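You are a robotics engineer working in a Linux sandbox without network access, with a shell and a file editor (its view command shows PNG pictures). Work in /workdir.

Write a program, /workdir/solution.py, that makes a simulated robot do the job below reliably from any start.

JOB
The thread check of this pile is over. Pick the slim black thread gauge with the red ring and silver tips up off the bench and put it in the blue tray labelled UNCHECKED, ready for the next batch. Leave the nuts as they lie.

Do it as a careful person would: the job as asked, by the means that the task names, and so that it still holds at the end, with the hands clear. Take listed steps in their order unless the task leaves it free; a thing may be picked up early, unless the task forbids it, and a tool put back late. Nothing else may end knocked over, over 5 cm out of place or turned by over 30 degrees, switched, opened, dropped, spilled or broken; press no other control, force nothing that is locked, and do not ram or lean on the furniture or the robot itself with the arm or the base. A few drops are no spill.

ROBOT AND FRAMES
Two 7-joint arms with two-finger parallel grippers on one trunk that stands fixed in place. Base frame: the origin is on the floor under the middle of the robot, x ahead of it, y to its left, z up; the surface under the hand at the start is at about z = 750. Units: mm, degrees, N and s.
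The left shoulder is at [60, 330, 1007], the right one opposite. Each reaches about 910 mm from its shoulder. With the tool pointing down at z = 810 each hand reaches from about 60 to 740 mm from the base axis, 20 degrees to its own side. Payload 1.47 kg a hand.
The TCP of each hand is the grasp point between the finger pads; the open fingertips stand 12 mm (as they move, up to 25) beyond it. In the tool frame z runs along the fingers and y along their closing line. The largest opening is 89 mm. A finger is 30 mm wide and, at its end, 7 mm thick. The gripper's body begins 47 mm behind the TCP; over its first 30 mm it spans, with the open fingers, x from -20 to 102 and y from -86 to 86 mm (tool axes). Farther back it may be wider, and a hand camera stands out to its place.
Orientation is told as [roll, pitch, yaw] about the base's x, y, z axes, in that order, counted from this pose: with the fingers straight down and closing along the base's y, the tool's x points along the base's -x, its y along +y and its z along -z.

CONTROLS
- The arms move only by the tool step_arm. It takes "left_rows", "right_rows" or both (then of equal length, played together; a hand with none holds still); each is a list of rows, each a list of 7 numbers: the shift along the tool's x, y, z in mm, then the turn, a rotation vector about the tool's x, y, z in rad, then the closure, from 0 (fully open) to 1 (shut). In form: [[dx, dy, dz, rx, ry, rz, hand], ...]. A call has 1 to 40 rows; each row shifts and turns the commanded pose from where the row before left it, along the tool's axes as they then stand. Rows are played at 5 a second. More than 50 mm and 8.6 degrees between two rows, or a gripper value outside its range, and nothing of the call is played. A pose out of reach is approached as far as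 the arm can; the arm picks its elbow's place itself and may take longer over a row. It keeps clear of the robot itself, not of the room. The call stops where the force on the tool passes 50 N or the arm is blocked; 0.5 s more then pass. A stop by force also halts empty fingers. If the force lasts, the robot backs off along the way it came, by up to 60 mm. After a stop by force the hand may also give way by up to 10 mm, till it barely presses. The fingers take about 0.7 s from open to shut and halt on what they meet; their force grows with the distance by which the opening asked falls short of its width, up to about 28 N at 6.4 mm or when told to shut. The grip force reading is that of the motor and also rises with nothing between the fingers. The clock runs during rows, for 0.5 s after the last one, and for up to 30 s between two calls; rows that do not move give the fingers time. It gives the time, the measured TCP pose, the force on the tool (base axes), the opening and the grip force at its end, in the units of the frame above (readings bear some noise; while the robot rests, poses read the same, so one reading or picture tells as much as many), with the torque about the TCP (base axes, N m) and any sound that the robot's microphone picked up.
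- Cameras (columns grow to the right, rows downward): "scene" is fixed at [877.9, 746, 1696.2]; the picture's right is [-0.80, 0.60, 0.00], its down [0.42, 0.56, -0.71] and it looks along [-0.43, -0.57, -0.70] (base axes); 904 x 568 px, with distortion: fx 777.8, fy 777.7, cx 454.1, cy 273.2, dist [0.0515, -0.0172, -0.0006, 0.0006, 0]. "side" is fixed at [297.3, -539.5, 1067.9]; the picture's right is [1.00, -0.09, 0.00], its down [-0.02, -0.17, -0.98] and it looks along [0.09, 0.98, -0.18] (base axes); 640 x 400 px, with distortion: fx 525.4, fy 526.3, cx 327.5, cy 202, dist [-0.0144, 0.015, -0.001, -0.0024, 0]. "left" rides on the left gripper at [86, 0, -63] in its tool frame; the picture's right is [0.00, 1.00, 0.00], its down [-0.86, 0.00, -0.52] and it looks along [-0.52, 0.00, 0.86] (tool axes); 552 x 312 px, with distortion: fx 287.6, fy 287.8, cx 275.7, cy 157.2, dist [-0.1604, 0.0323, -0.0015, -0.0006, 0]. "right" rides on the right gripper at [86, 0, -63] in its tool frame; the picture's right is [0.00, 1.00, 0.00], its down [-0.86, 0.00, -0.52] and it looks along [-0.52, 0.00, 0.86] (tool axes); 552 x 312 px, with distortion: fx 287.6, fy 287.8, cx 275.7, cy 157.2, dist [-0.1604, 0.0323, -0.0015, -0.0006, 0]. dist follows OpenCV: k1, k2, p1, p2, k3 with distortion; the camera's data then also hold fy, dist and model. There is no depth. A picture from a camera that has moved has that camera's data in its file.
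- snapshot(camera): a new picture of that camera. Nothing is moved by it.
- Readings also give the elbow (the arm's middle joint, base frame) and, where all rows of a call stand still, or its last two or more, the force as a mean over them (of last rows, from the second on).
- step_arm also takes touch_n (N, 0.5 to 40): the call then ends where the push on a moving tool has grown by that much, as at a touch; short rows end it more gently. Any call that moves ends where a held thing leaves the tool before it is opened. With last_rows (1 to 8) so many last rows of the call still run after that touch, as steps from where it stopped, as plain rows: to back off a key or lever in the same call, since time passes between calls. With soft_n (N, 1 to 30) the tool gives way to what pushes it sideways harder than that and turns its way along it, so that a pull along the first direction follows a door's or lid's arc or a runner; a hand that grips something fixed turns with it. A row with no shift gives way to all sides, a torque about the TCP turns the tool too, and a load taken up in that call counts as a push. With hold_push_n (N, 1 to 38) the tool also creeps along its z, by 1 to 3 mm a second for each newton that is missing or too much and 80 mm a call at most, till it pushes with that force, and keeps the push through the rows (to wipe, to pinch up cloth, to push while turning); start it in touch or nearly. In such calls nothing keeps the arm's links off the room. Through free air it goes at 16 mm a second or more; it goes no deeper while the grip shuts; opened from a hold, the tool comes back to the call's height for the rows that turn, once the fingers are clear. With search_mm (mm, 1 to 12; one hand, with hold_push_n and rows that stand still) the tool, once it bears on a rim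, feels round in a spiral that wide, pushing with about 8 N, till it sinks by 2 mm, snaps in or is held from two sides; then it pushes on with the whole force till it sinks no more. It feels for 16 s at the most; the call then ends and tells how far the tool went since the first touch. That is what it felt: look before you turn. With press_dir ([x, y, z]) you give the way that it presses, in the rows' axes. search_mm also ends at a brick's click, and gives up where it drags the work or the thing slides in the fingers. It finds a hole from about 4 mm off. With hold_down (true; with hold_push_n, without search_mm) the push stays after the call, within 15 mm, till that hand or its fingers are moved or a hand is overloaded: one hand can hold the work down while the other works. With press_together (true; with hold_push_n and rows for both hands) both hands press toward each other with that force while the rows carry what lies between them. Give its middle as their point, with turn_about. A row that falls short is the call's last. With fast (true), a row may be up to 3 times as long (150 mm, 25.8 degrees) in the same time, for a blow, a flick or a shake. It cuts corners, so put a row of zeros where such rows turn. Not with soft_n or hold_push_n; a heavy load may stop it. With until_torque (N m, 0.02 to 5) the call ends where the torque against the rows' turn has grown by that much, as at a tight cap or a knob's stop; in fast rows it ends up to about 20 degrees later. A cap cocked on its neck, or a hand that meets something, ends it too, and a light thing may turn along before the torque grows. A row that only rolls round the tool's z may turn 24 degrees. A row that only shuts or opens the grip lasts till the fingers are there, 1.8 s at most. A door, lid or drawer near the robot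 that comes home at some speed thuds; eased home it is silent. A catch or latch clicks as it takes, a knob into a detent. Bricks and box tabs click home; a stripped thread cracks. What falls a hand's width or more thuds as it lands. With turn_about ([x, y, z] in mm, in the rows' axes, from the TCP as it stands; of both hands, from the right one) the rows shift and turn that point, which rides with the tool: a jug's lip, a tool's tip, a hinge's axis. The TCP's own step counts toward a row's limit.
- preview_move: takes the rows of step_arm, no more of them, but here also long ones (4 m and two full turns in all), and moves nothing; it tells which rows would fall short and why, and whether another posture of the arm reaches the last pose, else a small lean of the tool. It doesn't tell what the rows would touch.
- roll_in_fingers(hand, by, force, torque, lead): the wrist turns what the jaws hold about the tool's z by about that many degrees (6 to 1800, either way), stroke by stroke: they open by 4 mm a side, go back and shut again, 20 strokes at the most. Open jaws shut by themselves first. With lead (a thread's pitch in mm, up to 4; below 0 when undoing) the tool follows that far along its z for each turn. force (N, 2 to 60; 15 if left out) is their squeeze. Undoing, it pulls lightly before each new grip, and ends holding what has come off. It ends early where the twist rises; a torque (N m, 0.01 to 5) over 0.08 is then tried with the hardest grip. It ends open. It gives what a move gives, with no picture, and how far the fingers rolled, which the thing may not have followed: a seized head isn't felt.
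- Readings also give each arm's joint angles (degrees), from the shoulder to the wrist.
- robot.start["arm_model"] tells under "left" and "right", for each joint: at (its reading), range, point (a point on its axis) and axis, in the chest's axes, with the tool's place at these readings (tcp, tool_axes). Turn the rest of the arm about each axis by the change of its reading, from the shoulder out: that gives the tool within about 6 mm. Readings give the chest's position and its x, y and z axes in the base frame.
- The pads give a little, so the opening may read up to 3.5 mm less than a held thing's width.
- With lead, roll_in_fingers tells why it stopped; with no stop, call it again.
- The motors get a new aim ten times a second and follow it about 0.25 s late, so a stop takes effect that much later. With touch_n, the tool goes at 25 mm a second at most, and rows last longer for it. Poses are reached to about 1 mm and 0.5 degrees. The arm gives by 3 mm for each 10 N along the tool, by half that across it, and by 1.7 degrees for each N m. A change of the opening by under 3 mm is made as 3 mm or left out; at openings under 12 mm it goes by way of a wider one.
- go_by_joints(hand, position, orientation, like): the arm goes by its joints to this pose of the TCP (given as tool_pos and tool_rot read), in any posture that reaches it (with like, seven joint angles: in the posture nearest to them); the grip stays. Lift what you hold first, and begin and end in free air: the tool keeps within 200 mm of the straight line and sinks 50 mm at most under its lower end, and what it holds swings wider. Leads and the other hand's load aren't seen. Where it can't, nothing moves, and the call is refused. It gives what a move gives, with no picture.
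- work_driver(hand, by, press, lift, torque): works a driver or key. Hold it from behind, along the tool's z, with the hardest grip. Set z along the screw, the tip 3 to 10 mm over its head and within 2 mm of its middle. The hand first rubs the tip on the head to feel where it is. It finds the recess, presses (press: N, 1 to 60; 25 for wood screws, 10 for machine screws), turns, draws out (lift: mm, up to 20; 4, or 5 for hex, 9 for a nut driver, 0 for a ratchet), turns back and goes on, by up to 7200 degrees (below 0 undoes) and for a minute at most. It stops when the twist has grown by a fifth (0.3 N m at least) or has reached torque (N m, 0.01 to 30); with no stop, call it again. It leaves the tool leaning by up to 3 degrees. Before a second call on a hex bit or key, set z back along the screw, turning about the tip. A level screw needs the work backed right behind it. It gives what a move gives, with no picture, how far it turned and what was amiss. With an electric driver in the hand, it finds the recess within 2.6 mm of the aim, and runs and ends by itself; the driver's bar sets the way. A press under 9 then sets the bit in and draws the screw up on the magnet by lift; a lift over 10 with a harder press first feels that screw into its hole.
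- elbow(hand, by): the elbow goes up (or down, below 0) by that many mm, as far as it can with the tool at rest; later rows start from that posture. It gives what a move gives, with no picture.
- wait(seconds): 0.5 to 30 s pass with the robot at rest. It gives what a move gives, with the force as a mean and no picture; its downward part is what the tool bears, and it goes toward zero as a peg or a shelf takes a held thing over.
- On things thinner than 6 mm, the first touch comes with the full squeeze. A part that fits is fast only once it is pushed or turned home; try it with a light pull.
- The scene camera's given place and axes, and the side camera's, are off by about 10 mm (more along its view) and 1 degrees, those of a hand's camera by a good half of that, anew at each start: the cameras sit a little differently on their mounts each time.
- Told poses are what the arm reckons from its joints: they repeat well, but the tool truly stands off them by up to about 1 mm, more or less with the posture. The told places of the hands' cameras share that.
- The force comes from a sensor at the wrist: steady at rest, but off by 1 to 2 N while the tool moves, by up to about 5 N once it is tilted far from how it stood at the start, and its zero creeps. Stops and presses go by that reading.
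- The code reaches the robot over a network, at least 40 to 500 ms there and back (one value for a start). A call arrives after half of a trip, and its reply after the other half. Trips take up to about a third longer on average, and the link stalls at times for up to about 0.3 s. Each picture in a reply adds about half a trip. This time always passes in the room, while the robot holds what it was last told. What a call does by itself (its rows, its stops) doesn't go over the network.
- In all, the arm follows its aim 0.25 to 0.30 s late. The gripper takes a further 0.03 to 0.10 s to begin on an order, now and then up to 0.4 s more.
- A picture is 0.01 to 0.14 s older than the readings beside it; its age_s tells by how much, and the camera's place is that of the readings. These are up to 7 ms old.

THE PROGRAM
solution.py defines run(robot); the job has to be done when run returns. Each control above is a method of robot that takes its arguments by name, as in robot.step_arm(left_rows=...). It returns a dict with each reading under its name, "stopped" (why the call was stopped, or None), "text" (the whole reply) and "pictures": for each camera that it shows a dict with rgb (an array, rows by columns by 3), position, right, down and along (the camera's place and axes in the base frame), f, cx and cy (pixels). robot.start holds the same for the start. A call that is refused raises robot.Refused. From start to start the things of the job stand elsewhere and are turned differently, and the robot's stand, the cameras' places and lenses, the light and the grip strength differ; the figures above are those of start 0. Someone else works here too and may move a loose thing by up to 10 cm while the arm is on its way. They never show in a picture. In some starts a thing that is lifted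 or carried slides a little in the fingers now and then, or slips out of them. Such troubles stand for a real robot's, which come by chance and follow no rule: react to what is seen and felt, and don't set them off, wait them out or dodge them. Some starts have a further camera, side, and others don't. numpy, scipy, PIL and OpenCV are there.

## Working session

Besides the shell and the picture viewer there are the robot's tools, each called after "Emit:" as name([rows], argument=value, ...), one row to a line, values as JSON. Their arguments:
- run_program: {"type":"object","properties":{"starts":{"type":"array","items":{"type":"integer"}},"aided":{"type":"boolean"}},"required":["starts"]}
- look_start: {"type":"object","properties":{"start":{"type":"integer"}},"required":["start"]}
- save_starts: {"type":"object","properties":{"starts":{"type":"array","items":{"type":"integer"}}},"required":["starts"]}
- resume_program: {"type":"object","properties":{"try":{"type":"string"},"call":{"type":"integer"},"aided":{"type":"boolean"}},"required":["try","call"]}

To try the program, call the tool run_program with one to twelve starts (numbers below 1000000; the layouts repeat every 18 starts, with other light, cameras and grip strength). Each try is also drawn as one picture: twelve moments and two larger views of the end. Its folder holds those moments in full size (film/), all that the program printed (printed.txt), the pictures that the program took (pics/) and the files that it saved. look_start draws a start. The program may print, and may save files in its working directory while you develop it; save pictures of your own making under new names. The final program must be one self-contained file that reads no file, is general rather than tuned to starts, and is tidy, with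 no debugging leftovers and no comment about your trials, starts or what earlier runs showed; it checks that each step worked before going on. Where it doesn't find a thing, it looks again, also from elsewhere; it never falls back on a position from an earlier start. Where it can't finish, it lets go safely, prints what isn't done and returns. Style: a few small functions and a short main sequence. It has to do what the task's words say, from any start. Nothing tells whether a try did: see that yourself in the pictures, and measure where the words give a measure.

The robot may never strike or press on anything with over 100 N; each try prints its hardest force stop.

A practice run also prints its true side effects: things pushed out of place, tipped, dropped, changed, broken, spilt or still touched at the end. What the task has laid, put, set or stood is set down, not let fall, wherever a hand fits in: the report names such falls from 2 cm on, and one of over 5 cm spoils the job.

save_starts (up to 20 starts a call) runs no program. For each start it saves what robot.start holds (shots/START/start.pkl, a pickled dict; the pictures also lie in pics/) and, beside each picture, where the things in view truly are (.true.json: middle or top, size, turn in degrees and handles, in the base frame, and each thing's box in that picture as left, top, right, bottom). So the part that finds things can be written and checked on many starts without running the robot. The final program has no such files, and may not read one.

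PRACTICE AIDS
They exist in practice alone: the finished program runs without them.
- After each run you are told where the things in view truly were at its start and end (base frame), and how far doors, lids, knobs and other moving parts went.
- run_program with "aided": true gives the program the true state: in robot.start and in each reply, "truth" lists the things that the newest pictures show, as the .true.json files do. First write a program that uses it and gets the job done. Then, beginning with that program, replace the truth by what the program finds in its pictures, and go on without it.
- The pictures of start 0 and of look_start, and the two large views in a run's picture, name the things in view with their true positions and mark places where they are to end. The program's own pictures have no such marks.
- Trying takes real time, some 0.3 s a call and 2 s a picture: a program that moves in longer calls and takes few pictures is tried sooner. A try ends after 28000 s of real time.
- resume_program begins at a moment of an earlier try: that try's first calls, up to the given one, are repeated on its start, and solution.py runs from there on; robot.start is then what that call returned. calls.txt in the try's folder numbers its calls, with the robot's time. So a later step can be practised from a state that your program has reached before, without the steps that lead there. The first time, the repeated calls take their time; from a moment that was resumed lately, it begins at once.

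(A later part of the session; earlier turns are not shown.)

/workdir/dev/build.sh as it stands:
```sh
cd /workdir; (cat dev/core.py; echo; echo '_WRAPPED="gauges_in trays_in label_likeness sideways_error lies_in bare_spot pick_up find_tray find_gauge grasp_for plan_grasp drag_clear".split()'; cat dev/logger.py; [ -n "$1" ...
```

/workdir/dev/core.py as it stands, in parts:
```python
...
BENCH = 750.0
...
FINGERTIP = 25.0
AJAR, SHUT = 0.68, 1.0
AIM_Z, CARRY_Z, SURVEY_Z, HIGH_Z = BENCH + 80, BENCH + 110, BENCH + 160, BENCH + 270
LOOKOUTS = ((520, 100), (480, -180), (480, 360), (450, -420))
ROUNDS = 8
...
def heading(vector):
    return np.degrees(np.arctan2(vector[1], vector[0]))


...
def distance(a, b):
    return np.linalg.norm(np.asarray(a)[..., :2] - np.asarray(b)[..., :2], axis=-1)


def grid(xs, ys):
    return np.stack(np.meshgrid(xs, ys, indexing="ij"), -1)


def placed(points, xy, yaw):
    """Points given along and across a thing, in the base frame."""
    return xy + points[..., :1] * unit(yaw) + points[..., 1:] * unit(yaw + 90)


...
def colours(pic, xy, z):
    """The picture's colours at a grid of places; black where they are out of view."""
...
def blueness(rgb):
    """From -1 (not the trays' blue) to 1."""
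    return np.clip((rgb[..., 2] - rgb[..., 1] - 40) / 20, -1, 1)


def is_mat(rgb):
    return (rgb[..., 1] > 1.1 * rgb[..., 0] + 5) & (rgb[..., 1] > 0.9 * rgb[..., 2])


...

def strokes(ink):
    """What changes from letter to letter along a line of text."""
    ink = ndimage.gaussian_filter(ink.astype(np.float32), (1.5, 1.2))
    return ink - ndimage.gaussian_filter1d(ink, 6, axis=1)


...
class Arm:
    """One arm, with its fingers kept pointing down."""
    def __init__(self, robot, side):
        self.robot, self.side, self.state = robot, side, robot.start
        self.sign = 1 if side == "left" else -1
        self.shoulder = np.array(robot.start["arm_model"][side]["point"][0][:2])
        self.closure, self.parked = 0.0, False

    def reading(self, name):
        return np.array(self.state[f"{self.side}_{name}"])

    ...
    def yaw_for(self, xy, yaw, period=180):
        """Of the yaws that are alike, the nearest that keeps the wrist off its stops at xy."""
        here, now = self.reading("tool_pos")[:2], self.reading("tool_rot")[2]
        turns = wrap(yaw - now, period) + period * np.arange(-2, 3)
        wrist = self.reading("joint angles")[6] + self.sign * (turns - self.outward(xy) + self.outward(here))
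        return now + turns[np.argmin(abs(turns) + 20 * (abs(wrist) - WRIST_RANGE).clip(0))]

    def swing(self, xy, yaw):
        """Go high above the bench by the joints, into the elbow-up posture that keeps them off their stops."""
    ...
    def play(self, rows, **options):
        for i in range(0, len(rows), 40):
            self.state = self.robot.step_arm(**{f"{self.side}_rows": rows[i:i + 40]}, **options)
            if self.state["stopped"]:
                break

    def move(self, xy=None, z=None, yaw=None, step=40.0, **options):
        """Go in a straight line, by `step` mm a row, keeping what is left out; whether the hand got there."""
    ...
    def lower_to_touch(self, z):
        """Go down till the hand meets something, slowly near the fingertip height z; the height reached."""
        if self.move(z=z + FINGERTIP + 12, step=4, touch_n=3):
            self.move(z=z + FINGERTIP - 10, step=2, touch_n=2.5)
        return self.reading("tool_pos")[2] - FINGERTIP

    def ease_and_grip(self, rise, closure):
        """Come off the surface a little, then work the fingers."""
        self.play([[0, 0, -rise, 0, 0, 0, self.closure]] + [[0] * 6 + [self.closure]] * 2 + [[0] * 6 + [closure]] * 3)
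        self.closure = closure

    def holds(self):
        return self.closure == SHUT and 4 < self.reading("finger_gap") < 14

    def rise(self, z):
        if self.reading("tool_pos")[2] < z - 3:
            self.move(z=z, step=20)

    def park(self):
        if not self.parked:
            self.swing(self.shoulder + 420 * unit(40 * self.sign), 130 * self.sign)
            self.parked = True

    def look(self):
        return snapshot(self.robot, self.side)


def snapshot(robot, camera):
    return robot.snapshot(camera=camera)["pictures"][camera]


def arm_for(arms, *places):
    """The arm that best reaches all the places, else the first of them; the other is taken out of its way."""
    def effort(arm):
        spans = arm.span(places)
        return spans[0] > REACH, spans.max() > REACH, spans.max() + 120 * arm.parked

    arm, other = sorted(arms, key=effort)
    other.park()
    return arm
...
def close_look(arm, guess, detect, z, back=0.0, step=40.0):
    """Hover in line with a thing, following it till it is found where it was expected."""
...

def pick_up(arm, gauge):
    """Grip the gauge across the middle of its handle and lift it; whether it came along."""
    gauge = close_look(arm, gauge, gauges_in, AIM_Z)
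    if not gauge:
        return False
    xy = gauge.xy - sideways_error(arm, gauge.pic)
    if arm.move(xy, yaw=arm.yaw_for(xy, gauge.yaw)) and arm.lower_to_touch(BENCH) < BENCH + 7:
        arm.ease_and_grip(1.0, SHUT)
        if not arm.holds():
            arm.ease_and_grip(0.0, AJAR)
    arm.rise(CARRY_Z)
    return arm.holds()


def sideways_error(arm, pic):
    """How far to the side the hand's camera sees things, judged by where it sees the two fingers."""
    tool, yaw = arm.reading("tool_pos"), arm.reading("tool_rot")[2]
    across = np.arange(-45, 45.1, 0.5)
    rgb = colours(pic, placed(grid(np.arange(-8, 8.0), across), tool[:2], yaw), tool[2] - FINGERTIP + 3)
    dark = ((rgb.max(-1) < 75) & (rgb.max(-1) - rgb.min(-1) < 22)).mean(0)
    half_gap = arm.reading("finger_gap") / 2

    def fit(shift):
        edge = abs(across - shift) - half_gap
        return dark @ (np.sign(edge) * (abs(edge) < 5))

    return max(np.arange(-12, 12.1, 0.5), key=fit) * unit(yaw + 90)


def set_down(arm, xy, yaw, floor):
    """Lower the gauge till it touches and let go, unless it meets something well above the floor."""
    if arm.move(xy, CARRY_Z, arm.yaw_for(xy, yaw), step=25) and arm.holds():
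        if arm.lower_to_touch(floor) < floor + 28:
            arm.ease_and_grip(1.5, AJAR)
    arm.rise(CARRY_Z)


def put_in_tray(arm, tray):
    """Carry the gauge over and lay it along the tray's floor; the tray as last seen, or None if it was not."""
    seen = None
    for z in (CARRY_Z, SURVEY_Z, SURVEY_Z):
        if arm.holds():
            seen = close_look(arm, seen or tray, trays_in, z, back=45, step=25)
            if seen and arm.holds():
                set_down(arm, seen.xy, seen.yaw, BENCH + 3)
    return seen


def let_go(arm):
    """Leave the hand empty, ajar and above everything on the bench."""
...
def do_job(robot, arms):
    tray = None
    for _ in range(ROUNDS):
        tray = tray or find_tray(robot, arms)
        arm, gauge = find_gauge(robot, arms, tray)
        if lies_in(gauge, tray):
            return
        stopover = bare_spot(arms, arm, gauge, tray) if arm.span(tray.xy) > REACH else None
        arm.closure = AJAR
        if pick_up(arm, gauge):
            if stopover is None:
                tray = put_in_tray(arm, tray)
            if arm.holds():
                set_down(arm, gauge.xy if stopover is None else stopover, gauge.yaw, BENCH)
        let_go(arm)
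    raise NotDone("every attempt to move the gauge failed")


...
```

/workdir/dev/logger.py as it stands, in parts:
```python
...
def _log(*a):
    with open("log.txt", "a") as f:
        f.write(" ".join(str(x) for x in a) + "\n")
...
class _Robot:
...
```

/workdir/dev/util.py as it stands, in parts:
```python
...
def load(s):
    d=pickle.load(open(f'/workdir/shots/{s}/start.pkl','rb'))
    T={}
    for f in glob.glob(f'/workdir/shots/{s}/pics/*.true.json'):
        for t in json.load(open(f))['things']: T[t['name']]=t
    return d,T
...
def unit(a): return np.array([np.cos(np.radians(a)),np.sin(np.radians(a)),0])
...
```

```bash
cd /workdir && cat > dev/brief.sh <<'E'
grep -v "snapshot\|-> \[\]" runs/$1/log.txt | sed -E 's/STOP (.{50}).*/STOP \1/; s/F \[[^]]*\] //; s/\.[0-9]([],])/\1/g; s/, / /g' | cut -c1-${2:-125}
E
bash dev/brief.sh 009_start363 | grep -v truth; grep -h "EXTRA" runs/009_*/log.txt | cut -c1-150 | sort | uniq -c | sort -rn | head -5
```

```text
   trays_in -> [T(0.88 [ 578. -184.] 90) T(0.38 [773. 224.] 87) T(0.36 [767.  56.] 90)]
   trays_in -> [T(0.90 [ 566. -172.] 90) T(0.35 [800.  92.] 87)]
   trays_in -> [T(0.92 [ 575. -190.] 90) T(0.38 [ 875. -436.] 0)]
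6.3 left SWING [381 600 1020] [0 0 129] gap 88.8 J [-38 -11 -2 120 0 71 -90] 
8.8 right SWING [575 -189 1020] [-0 0 -90] gap 88.8 J [13 11 2 95 0 74 -74] 
10.4 right 3 [574 -145 908] [-0 0 -90] gap 88.8 J [16 18 4 104 -2 58 -69] 
   trays_in -> [T(0.92 [ 566. -181.] 90)]
   label_likeness -> 0.6322697
   find_tray -> T(0.92 [ 566. -181.] 90)
   gauges_in -> [T(0.77 [670.8 168] 79)]
16.2 right SWING [382 -599 1020] [-0 0 -129] gap 88.8 J [-38 -11 -1 120 0 71 -90] 
19.3 left SWING [620 183 1020] [0 -0 78] gap 88.8 J [14 21 1 82 0 78 -86] 
21.8 left 4 [671 167 911] [0 -0 78] gap 88.8 J [14 35 2 78 -1 67 -86] 
   gauges_in -> [T(0.84 [672.5 173] 77)]
   find_gauge -> [left T(0.84 [672.5 173] 77)]
   lies_in -> False
24.5 left SWING [551 22 1020] [-0 -0 76] gap 88.8 J [31 20 1 82 -1 78 -71] 
   bare_spot -> [602.  42.]
27.4 left 7 [672 172 830] [0 0 77] gap 28.9 J [15 40 -1 84 2 57 -90] 
   gauges_in -> [T(0.89 [673.3 173] 77)]
   sideways_error -> [-3.41  0.78]
29.9 left 1 [676 174 828] [0 -0 77] gap 28.9 J [15 41 -2 82 1 58 -89] 
33.0 left 11 [675 174 787] [0 -0 77] gap 28.9 J [15 44 -1 84 1 53 -89] 
35.8 left 12 [676 174 775] [-0 -0 77] gap 28.9 J [15 45 -1 84 1 51 -89] STOP stopped in row 9 (left hand): the force on the t
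38.3 left 6 [676 174 776] [-0 -0 77] gap 10.4 J [15 45 -1 84 1 51 -89] 
40.2 left 5 [676 175 859] [0 -0 77] gap 10.4 J [15 38 -1 81 0 61 -89] 
   pick_up -> True
42.5 left 7 [602 41 861] [0 0 77] gap 10.4 J [26 34 2 88 -2 58 -74] 
47.3 left 19 [602 40 787] [0 0 77] gap 10.4 J [27 40 1 91 -1 50 -74] 
49.9 left 12 [601 40 776] [0 0 77] gap 10.4 J [27 41 2 91 -1 48 -74] STOP stopped in row 8 (left hand): the force on the too
52.2 left 6 [601 40 778] [0 0 77] gap 27.9 J [27 41 2 91 -1 48 -74] 
54.1 left 5 [601 41 860] [0 0 77] gap 27.9 J [26 34 2 88 -1 58 -74] 
55.6 left 3 [602 41 908] [0 0 77] gap 27.9 J [26 31 3 84 -1 65 -74] 
   gauges_in -> [T(0.46 [600.5  35] 78)]
   gauges_in -> [T(0.82 [597.9  39] 76)]
60.7 left SWING [382 599 1019] [0 0 130] gap 27.9 J [-38 -11 -2 120 0 71 -90] 
63.3 right SWING [538 -0 1020] [0 0 -103] gap 88.8 J [34 21 0 81 0 78 -41] 
65.8 right 4 [597 37 911] [0 -0 -103] gap 88.8 J [34 39 1 70 -1 70 -42] 
   gauges_in -> [T(0.65 [592.9  41] 76)]
   find_gauge -> [right T(0.65 [592.9  41] 76)]
   trays_in -> [T(0.56 [ 566. -169.] 90)]
   lies_in -> False
69.2 right 3 [591 41 828] [-0 0 -103] gap 28.9 J [34 43 2 78 -1 59 -41] 
   gauges_in -> [T(0.68 [592.9  39] 77)]
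   sideways_error -> [-8.75  2.1 ]
71.0 right 1 [601 38 828] [-0 -0 -103] gap 28.9 J [33 45 2 75 -1 61 -42] 
74.2 right 11 [602 38 787] [0 0 -103] gap 28.9 J [33 48 2 77 -1 55 -42] 
76.9 right 12 [602 38 775] [0 0 -103] gap 28.9 J [33 49 2 77 -2 54 -42] STOP stopped in row 9 (right hand): the force on the 
79.3 right 6 [602 38 776] [0 -0 -103] gap 10.4 J [33 49 2 76 -2 54 -41] 
81.2 right 5 [601 37 859] [-0 0 -103] gap 10.4 J [33 43 2 73 -2 64 -42] 
   pick_up -> True
83.8 right 8 [565 -135 860] [0 0 -89] gap 10.4 J [18 20 3 109 -1 51 -68] 
   trays_in -> [T(0.68 [ 566. -178.] 90)]
86.2 right 2 [566 -178 859] [0 -0 -90] gap 10.4 J [15 18 2 112 -1 50 -72] 
90.7 right 18 [566 -178 788] [-0 0 -90] gap 10.4 J [14 26 2 114 -1 40 -72] 
93.1 right 11 [567 -178 780] [-0 0 -90] gap 10.4 J [14 27 2 114 -1 39 -72] STOP stopped in row 7 (right hand): the force on t
95.5 right 6 [566 -178 782] [-0 0 -90] gap 27.9 J [14 26 2 114 -1 39 -72] 
97.2 right 4 [566 -177 859] [0 -0 -90] gap 27.9 J [14 18 3 112 -2 50 -72] 
98.6 right 3 [567 -177 909] [0 -0 -90] gap 27.9 J [14 14 3 108 -1 57 -72] 
   gauges_in -> [T(0.81 [ 562.  -182] 90)]
   gauges_in -> [T(0.70 [ 555.7 -179] 90)]
101.7 right 1 [561 -181 910] [0 0 -89] gap 27.9 J [13 13 3 110 -1 57 -73] 
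   gauges_in -> [T(0.72 [ 555.7 -178] 89)]
   find_gauge -> [right T(0.72 [ 555.7 -178] 89)]
   trays_in -> [T(0.75 [ 566. -184.] 90)]
   lies_in -> True
```

```bash
cd /workdir && python - <<'E'
import sys; sys.path.insert(0,'dev')
from util import load
d,T=load(0)
for n in ('parts basket','thread gauge','unchecked nuts tray'): print({k:v for k,v in T.get(n,{}).items() if k!='box'})
for s in range(18):
    d,T=load(s)
    if 'parts basket' in T: print(s,T['parts basket'],T['thread gauge']['centre']); break
E
cat > dev/x_stage.py <<'E'

def _truth(robot, arm, name):
    for cam in (arm.side, "scene"):
        for x in robot.snapshot(camera=cam)["truth"]:
            if x["name"] == name: return x
def _push(robot, arms, direction, length):
    """stage: shove the gauge with the finger edges"""
    g = [x for x in robot.start["truth"] if x["name"] == "thread gauge"][0]
    xy = np.array(g["centre"][:2]); arm = arms[0]; arms[1].park()
    arm.swing(xy, 70); yaw = arm.yaw_for(xy, 70)
    _log("stage yaw", yaw)
    arm.closure = AJAR
    start = xy - 27 * unit(direction)
    arm.move(start, AIM_Z, direction + 360 * round((yaw - direction) / 360))
    arm.lower_to_touch(BENCH); arm.ease_and_grip(1.5, AJAR)
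    arm.move(start + (length + 7) * unit(direction), step=5, touch_n=8)
    arm.move(arm.reading("tool_pos")[:2] - 8 * unit(direction), step=5)
    arm.rise(SURVEY_Z)
    _log("STAGED", _truth(robot, arm, "thread gauge")["centre"])
    return arm
E
cat dev/x_stage.py > dev/x_a.py; cat >> dev/x_a.py <<'E'
def run(robot):
    robot = _Robot(robot)
    arms = [Arm(robot, "left"), Arm(robot, "right")]
    arm = _push(robot, arms, 0, 45)
    for off, force, shut in ((0, 4, AJAR),):
        g = _truth(robot, arm, "thread gauge"); xy = np.array(g["centre"][:2])
        arm.closure = shut
        arm.move(xy - off * unit(0), AIM_Z)
        _log("touch", arm.lower_to_touch(BENCH + 9))
        arm.play([[3, 0, 0, 0, 0, 0, shut]] * 16, hold_push_n=force)
        arm.rise(SURVEY_Z)
        g = _truth(robot, arm, "thread gauge"); _log("AFTER", g["centre"], g["yaw"])
E
bash dev/build.sh dev/x_a.py
```

```text
{}
{'name': 'thread gauge', 'centre': [576.0, 173.0, 754.0], 'size': [10.0, 9.0, 89.0], 'yaw': 168.0, 'tilt': 90, 'foot_top_z': [750.0, 759.0]}
{'name': 'unchecked nuts tray', 'centre': [377.0, 136.0, 772.0], 'size': [186.0, 126.0, 45.0], 'yaw': -7.0, 'tilt': 0, 'foot_top_z': [750.0, 795.0]}
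```

Emit:
run_program(starts=[0], aided=true)

```text
start 0: the program ran to its end; ended at 33 s after 17 calls; force stops 0; side effects: none; picture: runs/010_start0/film.png
truly, at the start (base frame, mm): thread gauge middle [576.0, 173.0, 754.0], turned 168.0 degrees; unchecked nuts tray middle [377.0, 136.0, 772.0], turned -7.0 degrees; yellow rubber band middle [572.0, -43.0, 751.0]; black cord middle [599.0, -129.0, 751.0]; clear bag of steel balls middle [681.0, -134.0, 762.0]; coupling nut middle [462.0, 284.0, 754.0], turned 38.0 degrees; coupling nut middle [521.0, 357.0, 763.0], turned -34.0 degrees; coupling nut middle [504.0, 357.0, 754.0], turned 29.0 degrees; coupling nut middle [501.0, 336.0, 754.0], turned 174.0 degrees; coupling nut middle [516.0, 378.0, 754.0], turned 5.0 degrees; coupling nut middle [512.0, 405.0, 755.0], turned -25.0 degrees; coupling nut middle [517.0, 355.0, 755.0], turned 34.0 degrees; coupling nut middle [516.0, 335.0, 754.0], turned 33.0 degrees; coupling nut middle [540.0, 384.0, 764.0], turned 137.0 degrees; coupling nut middle [478.0, 265.0, 754.0], turned 75.0 degrees; coupling nut middle [524.0, 394.0, 754.0], turned -163.0 degrees
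truly, at the end (base frame, mm): thread gauge middle [575.0, 173.0, 754.0], turned -180.0 degrees; unchecked nuts tray middle [377.0, 136.0, 772.0], turned -7.0 degrees; coupling nut middle [498.0, 258.0, 755.0], turned 110.0 degrees; coupling nut middle [496.0, 276.0, 754.0], turned 82.0 degrees; coupling nut middle [478.0, 265.0, 754.0], turned 75.0 degrees; coupling nut middle [581.0, 307.0, 755.0], turned 128.0 degrees; coupling nut middle [612.0, 311.0, 755.0], turned 33.0 degrees; coupling nut middle [541.0, 312.0, 754.0], turned 30.0 degrees; coupling nut middle [595.0, 319.0, 755.0], turned -156.0 degrees; coupling nut middle [577.0, 321.0, 755.0], turned 99.0 degrees; coupling nut middle [559.0, 322.0, 755.0], turned 10.0 degrees; coupling nut middle [462.0, 284.0, 754.0], turned 38.0 degrees; coupling nut middle [547.0, 329.0, 754.0], turned -171.0 degrees; coupling nut middle [530.0, 326.0, 755.0], turned 145.0 degrees; coupling nut middle [557.0, 341.0, 763.0], turned 34.0 degrees; coupling nut middle [621.0, 327.0, 755.0], turned -4.0 degrees
```

```bash
cd /workdir && r=$(ls runs | tail -1); grep -v snapshot runs/$r/log.txt | cut -c1-190
```

```text
2.6 right SWING [382.6, -598.4, 1020.0] [0.0, 0.0, -130.1] F [-0.3, 0.2, -0.2] gap 88.7 J [-38, -11, -1, 120, 0, 71, -90] 
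      truth thread gauge ([576.0, 173.0, 754.0], 168.0, 90)
      truth unchecked nuts tray ([377.0, 136.0, 772.0], -7.0, 0)
4.8 left SWING [575.9, 172.5, 1020.0] [0.0, -0.1, -110.1] F [-0.2, -0.1, 0.2] gap 88.7 J [18, 12, -2, 93, 0, 75, 87] 
stage yaw -109.99999999999997
8.3 left 14 [549.3, 173.8, 830.0] [0.2, 0.0, 0.0] F [0.2, -0.2, 0.1] gap 28.7 J [68, 31, -55, 116, 32, 51, 175] 
11.2 left 11 [549.3, 173.2, 786.2] [0.2, 0.0, -0.1] F [0.1, 0.0, 0.1] gap 28.7 J [67, 37, -53, 116, 40, 48, 170] 
13.4 left 11 [548.9, 173.8, 775.0] [-0.4, 0.0, -0.1] F [-0.1, -0.3, 0.5] gap 28.7 J [66, 38, -51, 116, 42, 46, 169] STOP stopped in row 8 (left hand): the force on the tool changed by as muc
15.2 left 6 [548.9, 173.7, 776.2] [-0.4, -0.1, -0.1] F [0.0, 0.1, -0.1] gap 28.7 J [66, 38, -51, 116, 42, 46, 169] 
18.0 left 11 [601.2, 172.5, 776.2] [0.4, 0.1, -0.1] F [0.0, 0.1, -0.1] gap 28.7 J [58, 45, -48, 103, 42, 52, 170] 
      truth thread gauge ([621.0, 173.0, 754.0], 180.0, 90)
19.0 left 2 [592.3, 172.6, 776.4] [-0.4, 0.0, -0.1] F [0.0, -0.1, 0.1] gap 28.7 J [59, 44, -49, 106, 42, 51, 169] 
21.1 left 7 [592.0, 171.9, 910.0] [0.4, 0.0, 0.1] F [0.1, 0.0, -0.2] gap 28.7 J [67, 34, -62, 100, 32, 66, 176] 
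STAGED [621.0, 173.0, 754.0]
22.5 left 3 [622.1, 173.2, 830.7] [-0.2, 0.0, 0.1] F [-0.2, -0.7, 0.5] gap 28.7 J [57, 44, -53, 97, 40, 60, 171] 
24.9 left 9 [622.1, 172.6, 794.5] [-0.2, 0.0, 0.1] F [0.0, 0.1, 0.1] gap 28.7 J [56, 47, -50, 98, 42, 56, 170] 
27.1 left 11 [622.2, 172.7, 783.8] [-0.2, 0.0, 0.1] F [0.1, 0.1, 0.3] gap 28.7 J [55, 48, -49, 98, 43, 55, 170] STOP stopped in row 8 (left hand): the force on the tool changed by as much as
      truth thread gauge ([622.0, 173.0, 754.0], -180.0, 90)
touch 758.8
30.9 left 16 [575.2, 172.9, 783.9] [0.0, 0.0, 0.1] F [1.3, 0.1, 4.0] gap 28.7 J [63, 42, -52, 110, 42, 50, 169] 
      truth thread gauge ([575.0, 173.0, 754.0], -180.0, 90)
32.9 left 7 [573.4, 172.9, 908.3] [0.0, -0.1, 0.1] F [-0.1, -0.1, -0.3] gap 28.7 J [72, 32, -66, 105, 32, 64, 175] 
AFTER [575.0, 173.0, 754.0] -180.0
```

```bash
cd /workdir && python - <<'E'
s=open('dev/core.py').read()
s=s.replace('AIM_Z, CARRY_Z, SURVEY_Z, HIGH_Z = BENCH + 80, BENCH + 110, BENCH + 160, BENCH + 270','HOVER_Z, SURVEY_Z, HIGH_Z = BENCH + 118, BENCH + 160, BENCH + 270')
s=s.replace('CARRY_Z','HOVER_Z')
a=s.index('def pick_up'); b=s.index('def set_down')
s=s[:a]+'''def pick_up(arm, gauge):
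    """Grip the gauge across the middle of its handle and lift it; whether it came along."""
    arm.closure = AJAR
    gauge = close_look(arm, gauge, gauges_in, HOVER_Z)
    if not gauge:
        return False
    arm.calibrate(gauge.pic)
    if not arm.move(arm.place_of(gauge), yaw=arm.yaw_for(gauge.xy, gauge.yaw)):
        return False
    hemmed_in = arm.lower_to_touch(BENCH) > BENCH + 7
    if not hemmed_in:
        arm.ease_and_grip(1.0, SHUT)
        hemmed_in = arm.reading("finger_gap") > GRIP_WIDTH[1]
        if not arm.holds():
            arm.ease_and_grip(0.0, AJAR)
    arm.rise(HOVER_Z)
    if hemmed_in:
        draw_clear(arm, gauge)
    return arm.holds()


def draw_clear(arm, gauge):
    """Unless it has moved meanwhile, slide the gauge away from its neighbours with the shut fingertips."""
    seen = close_look(arm, gauge, gauges_in, SURVEY_Z)
    if not seen or distance(seen.xy, gauge.xy) > 12:
        return
    xy = arm.place_of(seen)
    arm.closure = SHUT
    if arm.move(xy, yaw=arm.yaw_for(xy, crowded_side(seen), 360)) and arm.lower_to_touch(BENCH + 9) < BENCH + 14:
        arm.play([[3, 0, 0, 0, 0, 0, SHUT]] * 14, hold_push_n=4)
    arm.rise(HOVER_Z)


'''+s[b:]
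s=s.replace('''def strokes(ink):''','''def crowded_side(thing):
    """The direction in which other things stand nearest to it, blue walls above all."""
    around = grid(*[np.arange(-99, 100, 2.0)] * 2)
    radius = np.linalg.norm(around, axis=-1)
    rgb = colours(thing.pic, thing.xy + around, BENCH)
    clutter = ((blueness(rgb) > 0) + 0.2 * ~is_mat(rgb)) * rgb.any(-1) * (radius < 100)
    return heading(np.tensordot(clutter / (radius + 20) ** 2, around, 2))


def strokes(ink):''')
s=s.replace('''        self.closure, self.parked = 0.0, False
''','''        self.closure, self.parked, self.camera_error = 0.0, False, 0.0
''')
s=s.replace('''        return snapshot(self.robot, self.side)
''','''        return snapshot(self.robot, self.side)

    def calibrate(self, pic):
        """Find how far to the side the hand's camera sees things, by where it sees the two fingers."""
        tool, yaw = self.reading("tool_pos"), self.reading("tool_rot")[2]
        across, shifts = np.arange(-45, 45.1, 0.5), np.arange(-12, 12.1, 0.5)
        rgb = colours(pic, placed(grid(np.arange(-8, 8.0), across), tool[:2], yaw), tool[2] - FINGERTIP + 3)
        dark = ((rgb.max(-1) < 75) & (np.ptp(rgb, axis=-1) < 22)).mean(0)
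        edge = abs(across - shifts[:, None]) - self.reading("finger_gap") / 2
        self.camera_error = shifts[np.argmax((np.sign(edge) * (abs(edge) < 5)) @ dark)]

    def place_of(self, thing):
        """Where a thing that the hand's camera has just seen truly is."""
        return thing.xy - self.camera_error * unit(self.reading("tool_rot")[2] + 90)
''')
s=s.replace('4 < self.reading("finger_gap") < 14','GRIP_WIDTH[0] < self.reading("finger_gap") < GRIP_WIDTH[1]')
s=s.replace('AJAR, SHUT = 0.68, 1.0\n','AJAR, SHUT = 0.68, 1.0\nGRIP_WIDTH = (4.0, 14.0)\n')
s=s.replace('set_down(arm, seen.xy, seen.yaw, BENCH + 3)','set_down(arm, arm.place_of(seen), seen.yaw, BENCH + 3)')
s=s.replace('''        arm.closure = AJAR
        if pick_up''','''        if pick_up''')
open('dev/core.py','w').write(s)
E
sed -i 's/sideways_error/crowded_side/; s/grasp_for plan_grasp drag_clear/draw_clear/' dev/build.sh
cat > dev/x_inject.py <<'E'

import os, re
_N = int(re.findall(r"start(\d+)", os.getcwd())[-1])
def _truth(robot, arm, name):
    for cam in (arm.side, "scene"):
        for x in robot.snapshot(camera=cam)["truth"]:
            if x["name"] == name: return x
def _push(robot, arms, direction, length):
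    g = [x for x in robot.start["truth"] if x["name"] == "thread gauge"][0]
    xy = np.array(g["centre"][:2]); arm = arms[0]; arms[1].park()
    arm.swing(xy, 70)
    arm.closure = SHUT
    arm.move(xy, SURVEY_Z, arm.yaw_for(xy, 0, 360))
    arm.lower_to_touch(BENCH + 9)
    n = int(length / 3)
    arm.play([[-3 * float(np.cos(np.radians(direction))), 3 * float(np.sin(np.radians(direction))), 0, 0, 0, 0, SHUT]] * n, hold_push_n=4)
    arm.rise(SURVEY_Z)
    _log("STAGED", _truth(robot, arm, "thread gauge")["centre"])
    arm.closure = 0.0
    arm.move(z=SURVEY_Z + 20)
    arm.park()
_put = put_in_tray
_DROP = []
def put_in_tray(arm, tray):
    if _DROP:
        along, across, turn = _DROP.pop(0)
        here = arm.reading("tool_pos")[:2]
        yaw = tray.yaw if unit(tray.yaw) @ (here - tray.xy) > 0 else tray.yaw + 180
        if unit(yaw + 90) @ (here - tray.xy) < 0: across = -across
        t = _truth(arm.robot, arm, "unchecked nuts tray")
        xy = placed(np.array([along, across]), np.array(t["centre"][:2]), yaw)
        arm.move(xy, HOVER_Z, arm.yaw_for(xy, yaw + turn), step=25)
        arm.play([[0] * 6 + [0.75]] * 3 + [[0] * 6 + [1.0]] * 4)
        g = _truth(arm.robot, arm, "thread gauge")
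        _log("DROPPED", g and (g["centre"], g["yaw"], g["tilt"]), "tray", t["centre"], t["yaw"])
    return _put(arm, tray)
def run(robot):
    robot = _Robot(robot)
    arms = [Arm(robot, "left"), Arm(robot, "right")]
    kind, *args = _CASES[_N]
    if kind == "push": _push(robot, arms, *args)
    if kind == "drop": _DROP.append(args)
    try: do_job(robot, arms); print("ok")
    except NotDone as e: print(e)
    for arm in arms: let_go(arm)
E
cat dev/x_inject.py > dev/x_a.py; cat >> dev/x_a.py <<'E'
_CASES = {0: ("push", 0, 48), 1: ("push", 60, 75), 2: ("drop", 110, 0, 0), 4: ("drop", 0, 80, 90), 5: ("drop", 0, 78, 0), 6: ("drop", 72, 0, 0)}
E
bash dev/build.sh dev/x_a.py
```

```text
Traceback (most recent call last):
  File "<string>", line 1, in <module>
    import solution
  File "/workdir/solution.py", line 557, in <module>
    _N = int(re.findall(r"start(\d+)", os.getcwd())[-1])
             ~~~~~~~~~~~~~~~~~~~~~~~~~~~~~~~~~~~~~~^^^^
IndexError: list index out of range
```

Emit:
run_program(starts=[0,1,2,4,5,6], aided=true)

```text
start 0: the program ran to its end; ended at 108 s after 60 calls; force stops 0; side effects: none; picture: runs/011_start0/film.png
truly, at the start (base frame, mm): thread gauge middle [576.0, 173.0, 754.0], turned 168.0 degrees; unchecked nuts tray middle [377.0, 136.0, 772.0], turned -7.0 degrees; yellow rubber band middle [572.0, -43.0, 751.0]; black cord middle [599.0, -129.0, 751.0]; clear bag of steel balls middle [681.0, -134.0, 762.0]; coupling nut middle [462.0, 284.0, 754.0], turned 38.0 degrees; coupling nut middle [521.0, 357.0, 763.0], turned -34.0 degrees; coupling nut middle [504.0, 357.0, 754.0], turned 29.0 degrees; coupling nut middle [501.0, 336.0, 754.0], turned 174.0 degrees; coupling nut middle [516.0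, 378.0, 754.0], turned 5.0 degrees; coupling nut middle [512.0, 405.0, 755.0], turned -25.0 degrees; coupling nut middle [517.0, 355.0, 755.0], turned 34.0 degrees; coupling nut middle [516.0, 335.0, 754.0], turned 33.0 degrees; coupling nut middle [540.0, 384.0, 764.0], turned 137.0 degrees; coupling nut middle [478.0, 265.0, 754.0], turned 75.0 degrees; coupling nut middle [524.0, 394.0, 754.0], turned -163.0 degrees
truly, at the end (base frame, mm): thread gauge middle [375.0, 136.0, 758.0], turned -96.0 degrees; unchecked nuts tray middle [377.0, 136.0, 772.0], turned -7.0 degrees; coupling nut middle [478.0, 265.0, 754.0], turned 75.0 degrees; coupling nut middle [462.0, 284.0, 754.0], turned 38.0 degrees; coupling nut middle [498.0, 258.0, 755.0], turned 110.0 degrees; coupling nut middle [496.0, 276.0, 754.0], turned 82.0 degrees; coupling nut middle [501.0, 336.0, 754.0], turned 174.0 degrees; coupling nut middle [541.0, 312.0, 754.0], turned 30.0 degrees; coupling nut middle [516.0, 335.0, 754.0], turned 33.0 degrees; coupling nut middle [530.0, 326.0, 755.0], turned 145.0 degrees; coupling nut middle [504.0, 357.0, 754.0], turned 29.0 degrees; coupling nut middle [547.0, 329.0, 754.0], turned -171.0 degrees; coupling nut middle [521.0, 357.0, 763.0], turned -34.0 degrees; coupling nut middle [517.0, 355.0, 755.0], turned 34.0 degrees; coupling nut middle [559.0, 322.0, 755.0], turned 10.0 degrees; yellow rubber band middle [572.0, -43.0, 751.0]
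ok

start 1: the program ran to its end; ended at 63 s after 35 calls; force stops 0; side effects: none; picture: runs/011_start1/film.png
truly, at the start (base frame, mm): thread gauge middle [576.0, 123.0, 754.0], turned 168.0 degrees; unchecked nuts tray middle [392.0, -70.0, 772.0], turned -111.0 degrees; yellow rubber band middle [572.0, -93.0, 751.0]; black cord middle [599.0, -179.0, 751.0]; clear bag of steel balls middle [681.0, -184.0, 762.0]; coupling nut middle [462.0, 234.0, 754.0], turned 38.0 degrees; coupling nut middle [478.0, 215.0, 754.0], turned 75.0 degrees; coupling nut middle [498.0, 208.0, 755.0], turned 110.0 degrees; coupling nut middle [496.0, 226.0, 754.0], turned 82.0 degrees; coupling nut middle [501.0, 286.0, 754.0], turned 174.0 degrees; coupling nut middle [516.0, 285.0, 754.0], turned 33.0 degrees; coupling nut middle [530.0, 276.0, 755.0], turned 145.0 degrees; coupling nut middle [541.0, 262.0, 754.0], turned 30.0 degrees; coupling nut middle [521.0, 307.0, 763.0], turned -34.0 degrees; mobile phone middle [645.0, -350.0, 754.0], turned -80.0 degrees; coupling nut middle [504.0, 307.0, 754.0], turned 29.0 degrees
truly, at the end (base frame, mm): thread gauge middle [613.0, 185.0, 754.0], turned 168.0 degrees; unchecked nuts tray middle [392.0, -70.0, 772.0], turned -111.0 degrees; coupling nut middle [514.0, 626.0, 754.0], turned 170.0 degrees; coupling nut middle [540.0, 616.0, 754.0], turned -141.0 degrees; coupling nut middle [536.0, 487.0, 754.0], turned -136.0 degrees; coupling nut middle [561.0, 514.0, 754.0], turned 135.0 degrees; mobile phone middle [645.0, -350.0, 754.0], turned -80.0 degrees; coupling nut middle [558.0, 487.0, 754.0], turned 162.0 degrees; coupling nut middle [578.0, 518.0, 754.0], turned 171.0 degrees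; coupling nut middle [543.0, 449.0, 754.0], turned 157.0 degrees; coupling nut middle [576.0, 426.0, 755.0], turned -44.0 degrees; coupling nut middle [599.0, 447.0, 755.0], turned -106.0 degrees; coupling nut middle [557.0, 398.0, 754.0], turned -40.0 degrees; coupling nut middle [538.0, 382.0, 755.0], turned 44.0 degrees; coupling nut middle [590.0, 418.0, 755.0], turned -131.0 degrees; coupling nut middle [583.0, 410.0, 754.0], turned 51.0 degrees
truly, parts that move: small carton front flap turns from 0 (shut) to 170 (open) degrees: -0 at the start, -0 to -0 on the way, -0 at the end
the gauge was not found within reach

start 2: the program ran to its end; ended at 72 s after 57 calls; force stops 0; side effects: none; picture: runs/011_start2/film.png
truly, at the start (base frame, mm): thread gauge middle [626.0, 123.0, 754.0], turned 168.0 degrees; unchecked nuts tray middle [454.0, 73.0, 772.0], turned 115.0 degrees; yellow rubber band middle [622.0, -93.0, 751.0]; coupling nut middle [512.0, 234.0, 754.0], turned 38.0 degrees; black cord middle [649.0, -179.0, 751.0]; coupling nut middle [528.0, 215.0, 754.0], turned 75.0 degrees; coupling nut middle [546.0, 226.0, 754.0], turned 82.0 degrees; coupling nut middle [548.0, 208.0, 755.0], turned 110.0 degrees; coupling nut middle [551.0, 286.0, 754.0], turned 174.0 degrees; coupling nut middle [572.0, 307.0, 763.0], turned -35.0 degrees; coupling nut middle [554.0, 307.0, 754.0], turned 29.0 degrees; coupling nut middle [566.0, 285.0, 754.0], turned 33.0 degrees; coupling nut middle [567.0, 305.0, 755.0], turned 34.0 degrees; coupling nut middle [580.0, 276.0, 755.0], turned 145.0 degrees; coupling nut middle [566.0, 328.0, 754.0], turned 5.0 degrees; coupling nut middle [591.0, 262.0, 754.0], turned 30.0 degrees
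truly, at the end (base frame, mm): thread gauge middle [453.0, 77.0, 758.0], turned -156.0 degrees; unchecked nuts tray middle [452.0, 77.0, 772.0], turned 115.0 degrees; coupling nut middle [528.0, 215.0, 754.0], turned 75.0 degrees; coupling nut middle [548.0, 208.0, 755.0], turned 110.0 degrees; coupling nut middle [512.0, 234.0, 754.0], turned 38.0 degrees; coupling nut middle [546.0, 226.0, 754.0], turned 82.0 degrees; coupling nut middle [551.0, 286.0, 754.0], turned 174.0 degrees; coupling nut middle [591.0, 262.0, 754.0], turned 30.0 degrees; coupling nut middle [566.0, 285.0, 754.0], turned 33.0 degrees; coupling nut middle [580.0, 276.0, 755.0], turned 145.0 degrees; coupling nut middle [554.0, 307.0, 754.0], turned 29.0 degrees; coupling nut middle [597.0, 279.0, 754.0], turned -171.0 degrees; coupling nut middle [609.0, 271.0, 755.0], turned 10.0 degrees; coupling nut middle [572.0, 307.0, 763.0], turned -35.0 degrees; coupling nut middle [567.0, 305.0, 755.0], turned 34.0 degrees; coupling nut middle [631.0, 256.0, 755.0], turned 128.0 degrees
ok

start 4: the program ran to its end; ended at 97 s after 67 calls; force stops 0; side effects: none; picture: runs/011_start4/film.png
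truly, at the start (base frame, mm): thread gauge middle [626.0, 123.0, 754.0], turned 168.0 degrees; unchecked nuts tray middle [465.0, -78.0, 772.0], turned -156.0 degrees; coupling nut middle [512.0, 234.0, 754.0], turned 38.0 degrees; coupling nut middle [528.0, 215.0, 754.0], turned 75.0 degrees; coupling nut middle [548.0, 208.0, 755.0], turned 110.0 degrees; coupling nut middle [546.0, 226.0, 754.0], turned 82.0 degrees; coupling nut middle [551.0, 286.0, 754.0], turned 174.0 degrees; coupling nut middle [566.0, 285.0, 754.0], turned 33.0 degrees; coupling nut middle [572.0, 307.0, 763.0], turned -35.0 degrees; coupling nut middle [554.0, 307.0, 754.0], turned 29.0 degrees; coupling nut middle [580.0, 276.0, 755.0], turned 145.0 degrees; coupling nut middle [591.0, 262.0, 754.0], turned 30.0 degrees; coupling nut middle [567.0, 305.0, 755.0], turned 34.0 degrees; coupling nut middle [597.0, 279.0, 754.0], turned -171.0 degrees; coupling nut middle [607.0, 291.0, 763.0], turned 34.0 degrees; coupling nut middle [586.0, 299.0, 754.0], turned -135.0 degrees
truly, at the end (base frame, mm): thread gauge middle [462.0, -146.0, 758.0], turned 113.0 degrees; unchecked nuts tray middle [461.0, -138.0, 772.0], turned -156.0 degrees; yellow rubber band middle [622.0, -93.0, 751.0]; black cord middle [649.0, -179.0, 751.0]; clear bag of steel balls middle [731.0, -185.0, 762.0]; coupling nut middle [564.0, 626.0, 754.0], turned 170.0 degrees; coupling nut middle [590.0, 615.0, 754.0], turned -141.0 degrees; mobile phone middle [695.0, -350.0, 754.0], turned -80.0 degrees; coupling nut middle [586.0, 487.0, 754.0], turned -136.0 degrees; coupling nut middle [612.0, 514.0, 754.0], turned 135.0 degrees; coupling nut middle [608.0, 486.0, 754.0], turned 162.0 degrees; coupling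 nut middle [628.0, 518.0, 754.0], turned 171.0 degrees; coupling nut middle [593.0, 449.0, 754.0], turned 157.0 degrees; coupling nut middle [548.0, 208.0, 755.0], turned 110.0 degrees; coupling nut middle [528.0, 215.0, 754.0], turned 75.0 degrees; coupling nut middle [588.0, 382.0, 755.0], turned 44.0 degrees
ok

start 5: the program ran to its end; ended at 295 s after 166 calls; force stops 0; side effects: none; picture: runs/011_start5/film.png
truly, at the start (base frame, mm): thread gauge middle [676.0, 123.0, 754.0], turned 168.0 degrees; unchecked nuts tray middle [560.0, -62.0, 772.0], turned -79.0 degrees; coupling nut middle [562.0, 234.0, 754.0], turned 38.0 degrees; coupling nut middle [578.0, 215.0, 754.0], turned 75.0 degrees; coupling nut middle [596.0, 226.0, 754.0], turned 82.0 degrees; coupling nut middle [598.0, 208.0, 755.0], turned 110.0 degrees; coupling nut middle [601.0, 286.0, 754.0], turned 174.0 degrees; coupling nut middle [604.0, 307.0, 754.0], turned 29.0 degrees; coupling nut middle [622.0, 307.0, 763.0], turned -35.0 degrees; coupling nut middle [616.0, 285.0, 754.0], turned 33.0 degrees; coupling nut middle [617.0, 305.0, 755.0], turned 34.0 degrees; coupling nut middle [630.0, 276.0, 755.0], turned 145.0 degrees; coupling nut middle [616.0, 328.0, 754.0], turned 5.0 degrees; coupling nut middle [641.0, 262.0, 754.0], turned 30.0 degrees; coupling nut middle [612.0, 354.0, 755.0], turned -25.0 degrees; coupling nut middle [636.0, 299.0, 754.0], turned -135.0 degrees
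truly, at the end (base frame, mm): thread gauge middle [626.0, -53.0, 754.0], turned 177.0 degrees; unchecked nuts tray middle [558.0, -63.0, 772.0], turned -79.0 degrees; yellow rubber band middle [672.0, -93.0, 751.0]; black cord middle [699.0, -179.0, 751.0]; clear bag of steel balls middle [781.0, -185.0, 762.0]; coupling nut middle [598.0, 208.0, 755.0], turned 110.0 degrees; parts basket middle [878.0, 67.0, 793.0], turned -93.0 degrees; coupling nut middle [578.0, 215.0, 754.0], turned 75.0 degrees; coupling nut middle [596.0, 226.0, 754.0], turned 82.0 degrees; coupling nut middle [562.0, 234.0, 754.0], turned 38.0 degrees; coupling nut middle [681.0, 256.0, 755.0], turned 128.0 degrees; coupling nut middle [641.0, 262.0, 754.0], turned 30.0 degrees; small carton front flap middle [910.0, -241.0, 871.0], turned to -0.0 degrees (shut 0.0, open 170.0); coupling nut middle [614.0, 626.0, 754.0], turned 170.0 degrees; coupling nut middle [712.0, 260.0, 755.0], turned 33.0 degrees; coupling nut middle [659.0, 271.0, 755.0], turned 10.0 degrees
truly, parts that move: small carton front flap turns from 0 (shut) to 170 (open) degrees: -0 at the start, -0 to -0 on the way, -0 at the end
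every attempt to move the gauge failed

start 6: the program ran to its end; ended at 49 s after 39 calls; force stops 0; side effects: none; picture: runs/011_start6/film.png
truly, at the start (base frame, mm): thread gauge middle [676.0, 123.0, 754.0], turned 168.0 degrees; unchecked nuts tray middle [522.0, -69.0, 772.0], turned -21.0 degrees; yellow rubber band middle [672.0, -93.0, 751.0]; black cord middle [699.0, -179.0, 751.0]; clear bag of steel balls middle [781.0, -185.0, 762.0]; coupling nut middle [562.0, 234.0, 754.0], turned 38.0 degrees; coupling nut middle [578.0, 215.0, 754.0], turned 75.0 degrees; coupling nut middle [596.0, 226.0, 754.0], turned 82.0 degrees; coupling nut middle [598.0, 208.0, 755.0], turned 110.0 degrees
truly, at the end (base frame, mm): thread gauge middle [531.0, -79.0, 758.0], turned 106.0 degrees; unchecked nuts tray middle [521.0, -71.0, 772.0], turned -22.0 degrees; yellow rubber band middle [672.0, -93.0, 751.0]; black cord middle [699.0, -179.0, 751.0]; clear bag of steel balls middle [781.0, -185.0, 762.0]; coupling nut middle [598.0, 208.0, 755.0], turned 110.0 degrees; coupling nut middle [578.0, 215.0, 754.0], turned 75.0 degrees; coupling nut middle [596.0, 226.0, 754.0], turned 82.0 degrees; coupling nut middle [562.0, 234.0, 754.0], turned 38.0 degrees; mobile phone middle [745.0, -350.0, 754.0], turned -80.0 degrees; coupling nut middle [641.0, 262.0, 754.0], turned 30.0 degrees; parts basket middle [878.0, 67.0, 793.0], turned -93.0 degrees; coupling nut middle [681.0, 256.0, 755.0], turned 128.0 degrees; coupling nut middle [630.0, 276.0, 755.0], turned 145.0 degrees; coupling nut middle [601.0, 286.0, 754.0], turned 174.0 degrees; coupling nut middle [659.0, 271.0, 755.0], turned 10.0 degrees
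truly, parts that move: small carton front flap turns from 0 (shut) to 170 (open) degrees: -0 at the start, -0 to -0 on the way, -0 at the end; small carton back flap turns from 0 (shut) to 170 (open) degrees: -0 at the start, -0 to -0 on the way, -0 at the end
ok
```

```bash
cd /workdir && grep -H "DROPPED\|STAGED" runs/011_*/log.txt | cut -c10-; bash dev/brief.sh 011_start1 110 | sed -n '/STAGED/,$p' | head -40;  bash dev/brief.sh 011_start5 110 | sed -n '/DROPPED/,$p' | head -48
```

```text
start0/log.txt:STAGED [620.0, 174.0, 754.0]
start1/log.txt:STAGED [613.0, 185.0, 754.0]
start2/log.txt:DROPPED ([550.0, -58.0, 754.0], 175.0, 90) tray [454.0, 73.0, 772.0] 115.0
start4/log.txt:DROPPED ([446.0, 16.0, 754.0], -178.0, 90) tray [465.0, -78.0, 772.0] -156.0
start5/log.txt:DROPPED ([626.0, -53.0, 754.0], 177.0, 90) tray [560.0, -62.0, 772.0] -79.0
start6/log.txt:DROPPED ([531.0, -79.0, 758.0], 106.0, 90) tray [522.0, -69.0, 772.0] -21.0
STAGED [613 185 754]
27.0 left 1 [614 187 929] [0 0 0] gap 88.8 J [6 22 10 95 -4 64 -163] 
30.4 left SWING [382 599 1019] [-0 -0 130] gap 88.8 J [-37 -11 -3 120 -1 71 -89] 
   trays_in -> [T(0.98 [407. -55.] 69) T(0.57 [ 764. -493.] 90) T(0.40 [716. -16.] 87)]
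35.9 right SWING [406 -54 1019] [0 -0 -110] gap 88.8 J [38 -7 0 116 0 71 -30] 
37.4 right 3 [423 -13 910] [-0 -0 -110] gap 88.8 J [39 6 2 120 0 55 -28] 
   trays_in -> [T(0.95 [389. -67.] 69)]
39.4 right 1 [405 -24 909] [0 0 -111] gap 88.8 J [39 2 3 124 0 53 -27] 
   trays_in -> [T(0.94 [389. -67.] 69)]
   label_likeness -> 0.63869196
   find_tray -> T(0.94 [389. -67.] 69)
44.3 right SWING [483 66 1019] [0 0 -90] gap 88.8 J [42 21 2 82 0 78 -46] 
48.0 right SWING [479 -178 1019] [0 -0 -90] gap 88.8 J [27 -6 -6 115 -1 71 -70] 
52.3 right SWING [382 -599 1020] [-0 0 -129] gap 88.8 J [-38 -11 -2 120 0 71 -90] 
55.0 left SWING [480 360 1020] [0 0 90] gap 88.8 J [1 -11 -5 120 -1 71 -93] 
58.9 left SWING [382 599 1019] [0 -0 129] gap 88.8 J [-38 -11 -2 120 -1 71 -90] 
61.5 right SWING [449 -420 1020] [0 0 -89] gap 88.8 J [-5 -15 -8 124 -2 71 -102] 
DROPPED ([626 -53 754] 177 90) tray [560 -62 772] -79.0
45.5 left 3 [635 -45 910] [0 0 101] gap 28.1 J [33 51 1 51 -1 78 -45] 
   trays_in -> [T(0.83 [560. -55.] 102) T(0.43 [818. 215.] 84) T(0.38 [806.  26.] 87)]
   trays_in -> [T(0.73 [560. -55.] 102) T(0.37 [836.  20.] 87)]
50.1 left SWING [519 -24 1021] [-0 0 102] gap 28.1 J [36 20 3 82 -1 77 -40] 
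51.9 left 4 [568 -98 908] [0 -0 101] gap 28.1 J [38 44 3 63 -2 74 -37] 
   trays_in -> [T(0.66 [563. -64.] 105)]
   label_likeness -> 0.6884231
   find_tray -> T(0.66 [563. -64.] 105)
56.9 left SWING [520 100 1020] [0 -0 90] gap 28.1 J [26 7 1 100 0 73 -63] 
   gauges_in -> [T(0.40 [629.8 -43] 85)]
59.9 left SWING [544 11 1019] [0 -0 85] gap 28.1 J [30 21 4 81 -2 78 -60] 
62.5 left 4 [631 -44 912] [0 0 85] gap 28.1 J [32 49 2 54 -1 77 -61] 
66.4 left SWING [382 600 1020] [0 0 130] gap 28.1 J [-37 -11 -3 120 -1 71 -90] 
69.6 right SWING [480 -180 1019] [0 0 -90] gap 88.9 J [20 -6 -1 115 0 71 -70] 
74.1 right SWING [382 -599 1020] [-0 0 -129] gap 88.9 J [-38 -11 -2 120 0 71 -90] 
76.1 left SWING [480 359 1020] [0 -0 89] gap 28.1 J [1 -11 -5 120 -1 71 -93] 
   gauges_in -> [T(0.40 [629.8 -43] 85)]
80.0 left SWING [545 13 1020] [0 -0 85] gap 28.1 J [32 21 1 81 -1 78 -61] 
82.5 left 4 [630 -44 911] [0 0 85] gap 28.1 J [32 49 2 54 -1 77 -61] 
86.5 left SWING [383 599 1020] [0 0 129] gap 28.1 J [-38 -11 -2 120 0 71 -90] 
88.4 right SWING [450 -418 1019] [0 -0 -90] gap 88.9 J [-5 -15 -7 124 -2 71 -101] 
   gauges_in -> [T(0.41 [629.8 -43] 85)]
92.5 right SWING [578 -71 1020] [0 0 -94] gap 88.9 J [26 21 1 81 0 78 -59] 
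95.1 right 4 [629 -41 909] [0 -0 -94] gap 88.9 J [26 36 1 76 -1 68 -58] 
   gauges_in -> [T(0.52 [625.6 -48] 90)]
   find_gauge -> [right T(0.52 [625.6 -48] 90)]
   trays_in -> [T(0.88 [554. -61.] 102) T(0.37 [830. -46.] 99)]
   lies_in -> False
98.4 right 2 [625 -47 866] [-0 0 -90] gap 28.9 J [25 37 2 82 -2 62 -63] 
   gauges_in -> [T(0.60 [625.6 -49] 91)]
100.3 right 1 [622 -50 867] [0 0 -88] gap 28.9 J [24 36 3 83 -2 61 -64] 
104.0 right 21 [622 -49 819] [-0 0 -88] gap 28.9 J [24 40 3 85 -2 55 -64] STOP stopped in row 15 (right hand):
105.6 right 3 [621 -50 867] [-0 0 -88] gap 28.9 J [24 36 3 83 -2 61 -64] 
106.8 right 2 [625 -50 909] [0 0 -88] gap 28.9 J [24 35 3 78 -2 67 -64] 
   gauges_in -> [T(0.63 [624.1 -48] 89)]
   crowded_side -> -164.52
110.5 right 10 [621 -47 910] [-0 0 -164] gap 0.0 J [33 34 -8 80 5 67 8] 
116.5 right 29 [621 -47 819] [0 -0 -164] gap 0.0 J [32 40 -7 85 6 56 8] STOP stopped in row 25 (right hand): t
      truth unchecked nuts tray ([557 -63 772] -79 0)
118.2 right 3 [621 -47 868] [-0 0 -164] gap 0.0 J [32 36 -7 83 5 61 8] 
   draw_clear -> None
   pick_up -> False
119.7 right 3 [620 -47 909] [-0 0 -164] gap 28.1 J [32 34 -8 80 5 67 8] 
   gauges_in -> [T(0.71 [630.8 -51] 88)]
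124.5 right 10 [631 -51 909] [0 -0 -91] gap 28.1 J [22 36 6 77 -4 68 -60] 
   gauges_in -> [T(0.54 [623.7 -48] 87)]
   find_gauge -> [right T(0.54 [623.7 -48] 87)]
```

```bash
cd /workdir && ls runs/011_start1/pics | grep png | tr '\n' ' '; ls runs/011_start5/pics | grep png | sed -n 15,36p | tr '\n' ' '; cat > dev/mont.py <<'E'
import sys,cv2,numpy as np,glob
ims=[]
for a in sys.argv[2:]:
    f=glob.glob(f'/workdir/runs/{sys.argv[1]}/pics/{a}*.png' if '/' not in a else f'/workdir/runs/{a}*.png')[0]
    im=cv2.imread(f); ims.append(cv2.resize(im,(552,312),interpolation=cv2.INTER_AREA))
while len(ims)%3 and len(ims)>3: ims.append(ims[0]*0)
cv2.imwrite('/workdir/dev/o.png',np.vstack([np.hstack(ims[i:i+3]) for i in range(0,len(ims),3)]))
E
```

```text
000_left.png 000_right.png 000_scene.png 000_side.png 011_left.png 015_scene.png 016_left.png 017_right.png 021_right.png 023_right.png 024_scene.png 025_left.png 026_right.png 028_right.png 029_scene.png 031_right.png 032_scene.png 036_left.png 037_scene.png 041_right.png 042_scene.png 031_left.png 033_scene.png 034_left.png 035_right.png 039_left.png 040_scene.png 041_left.png 042_right.png 044_left.png 045_scene.png 048_left.png 053_right.png 054_scene.png 058_left.png 059_scene.png 063_left.png 067_right.png 068_scene.png 072_right.png 074_right.png 081_right.png 087_scene.png 
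```

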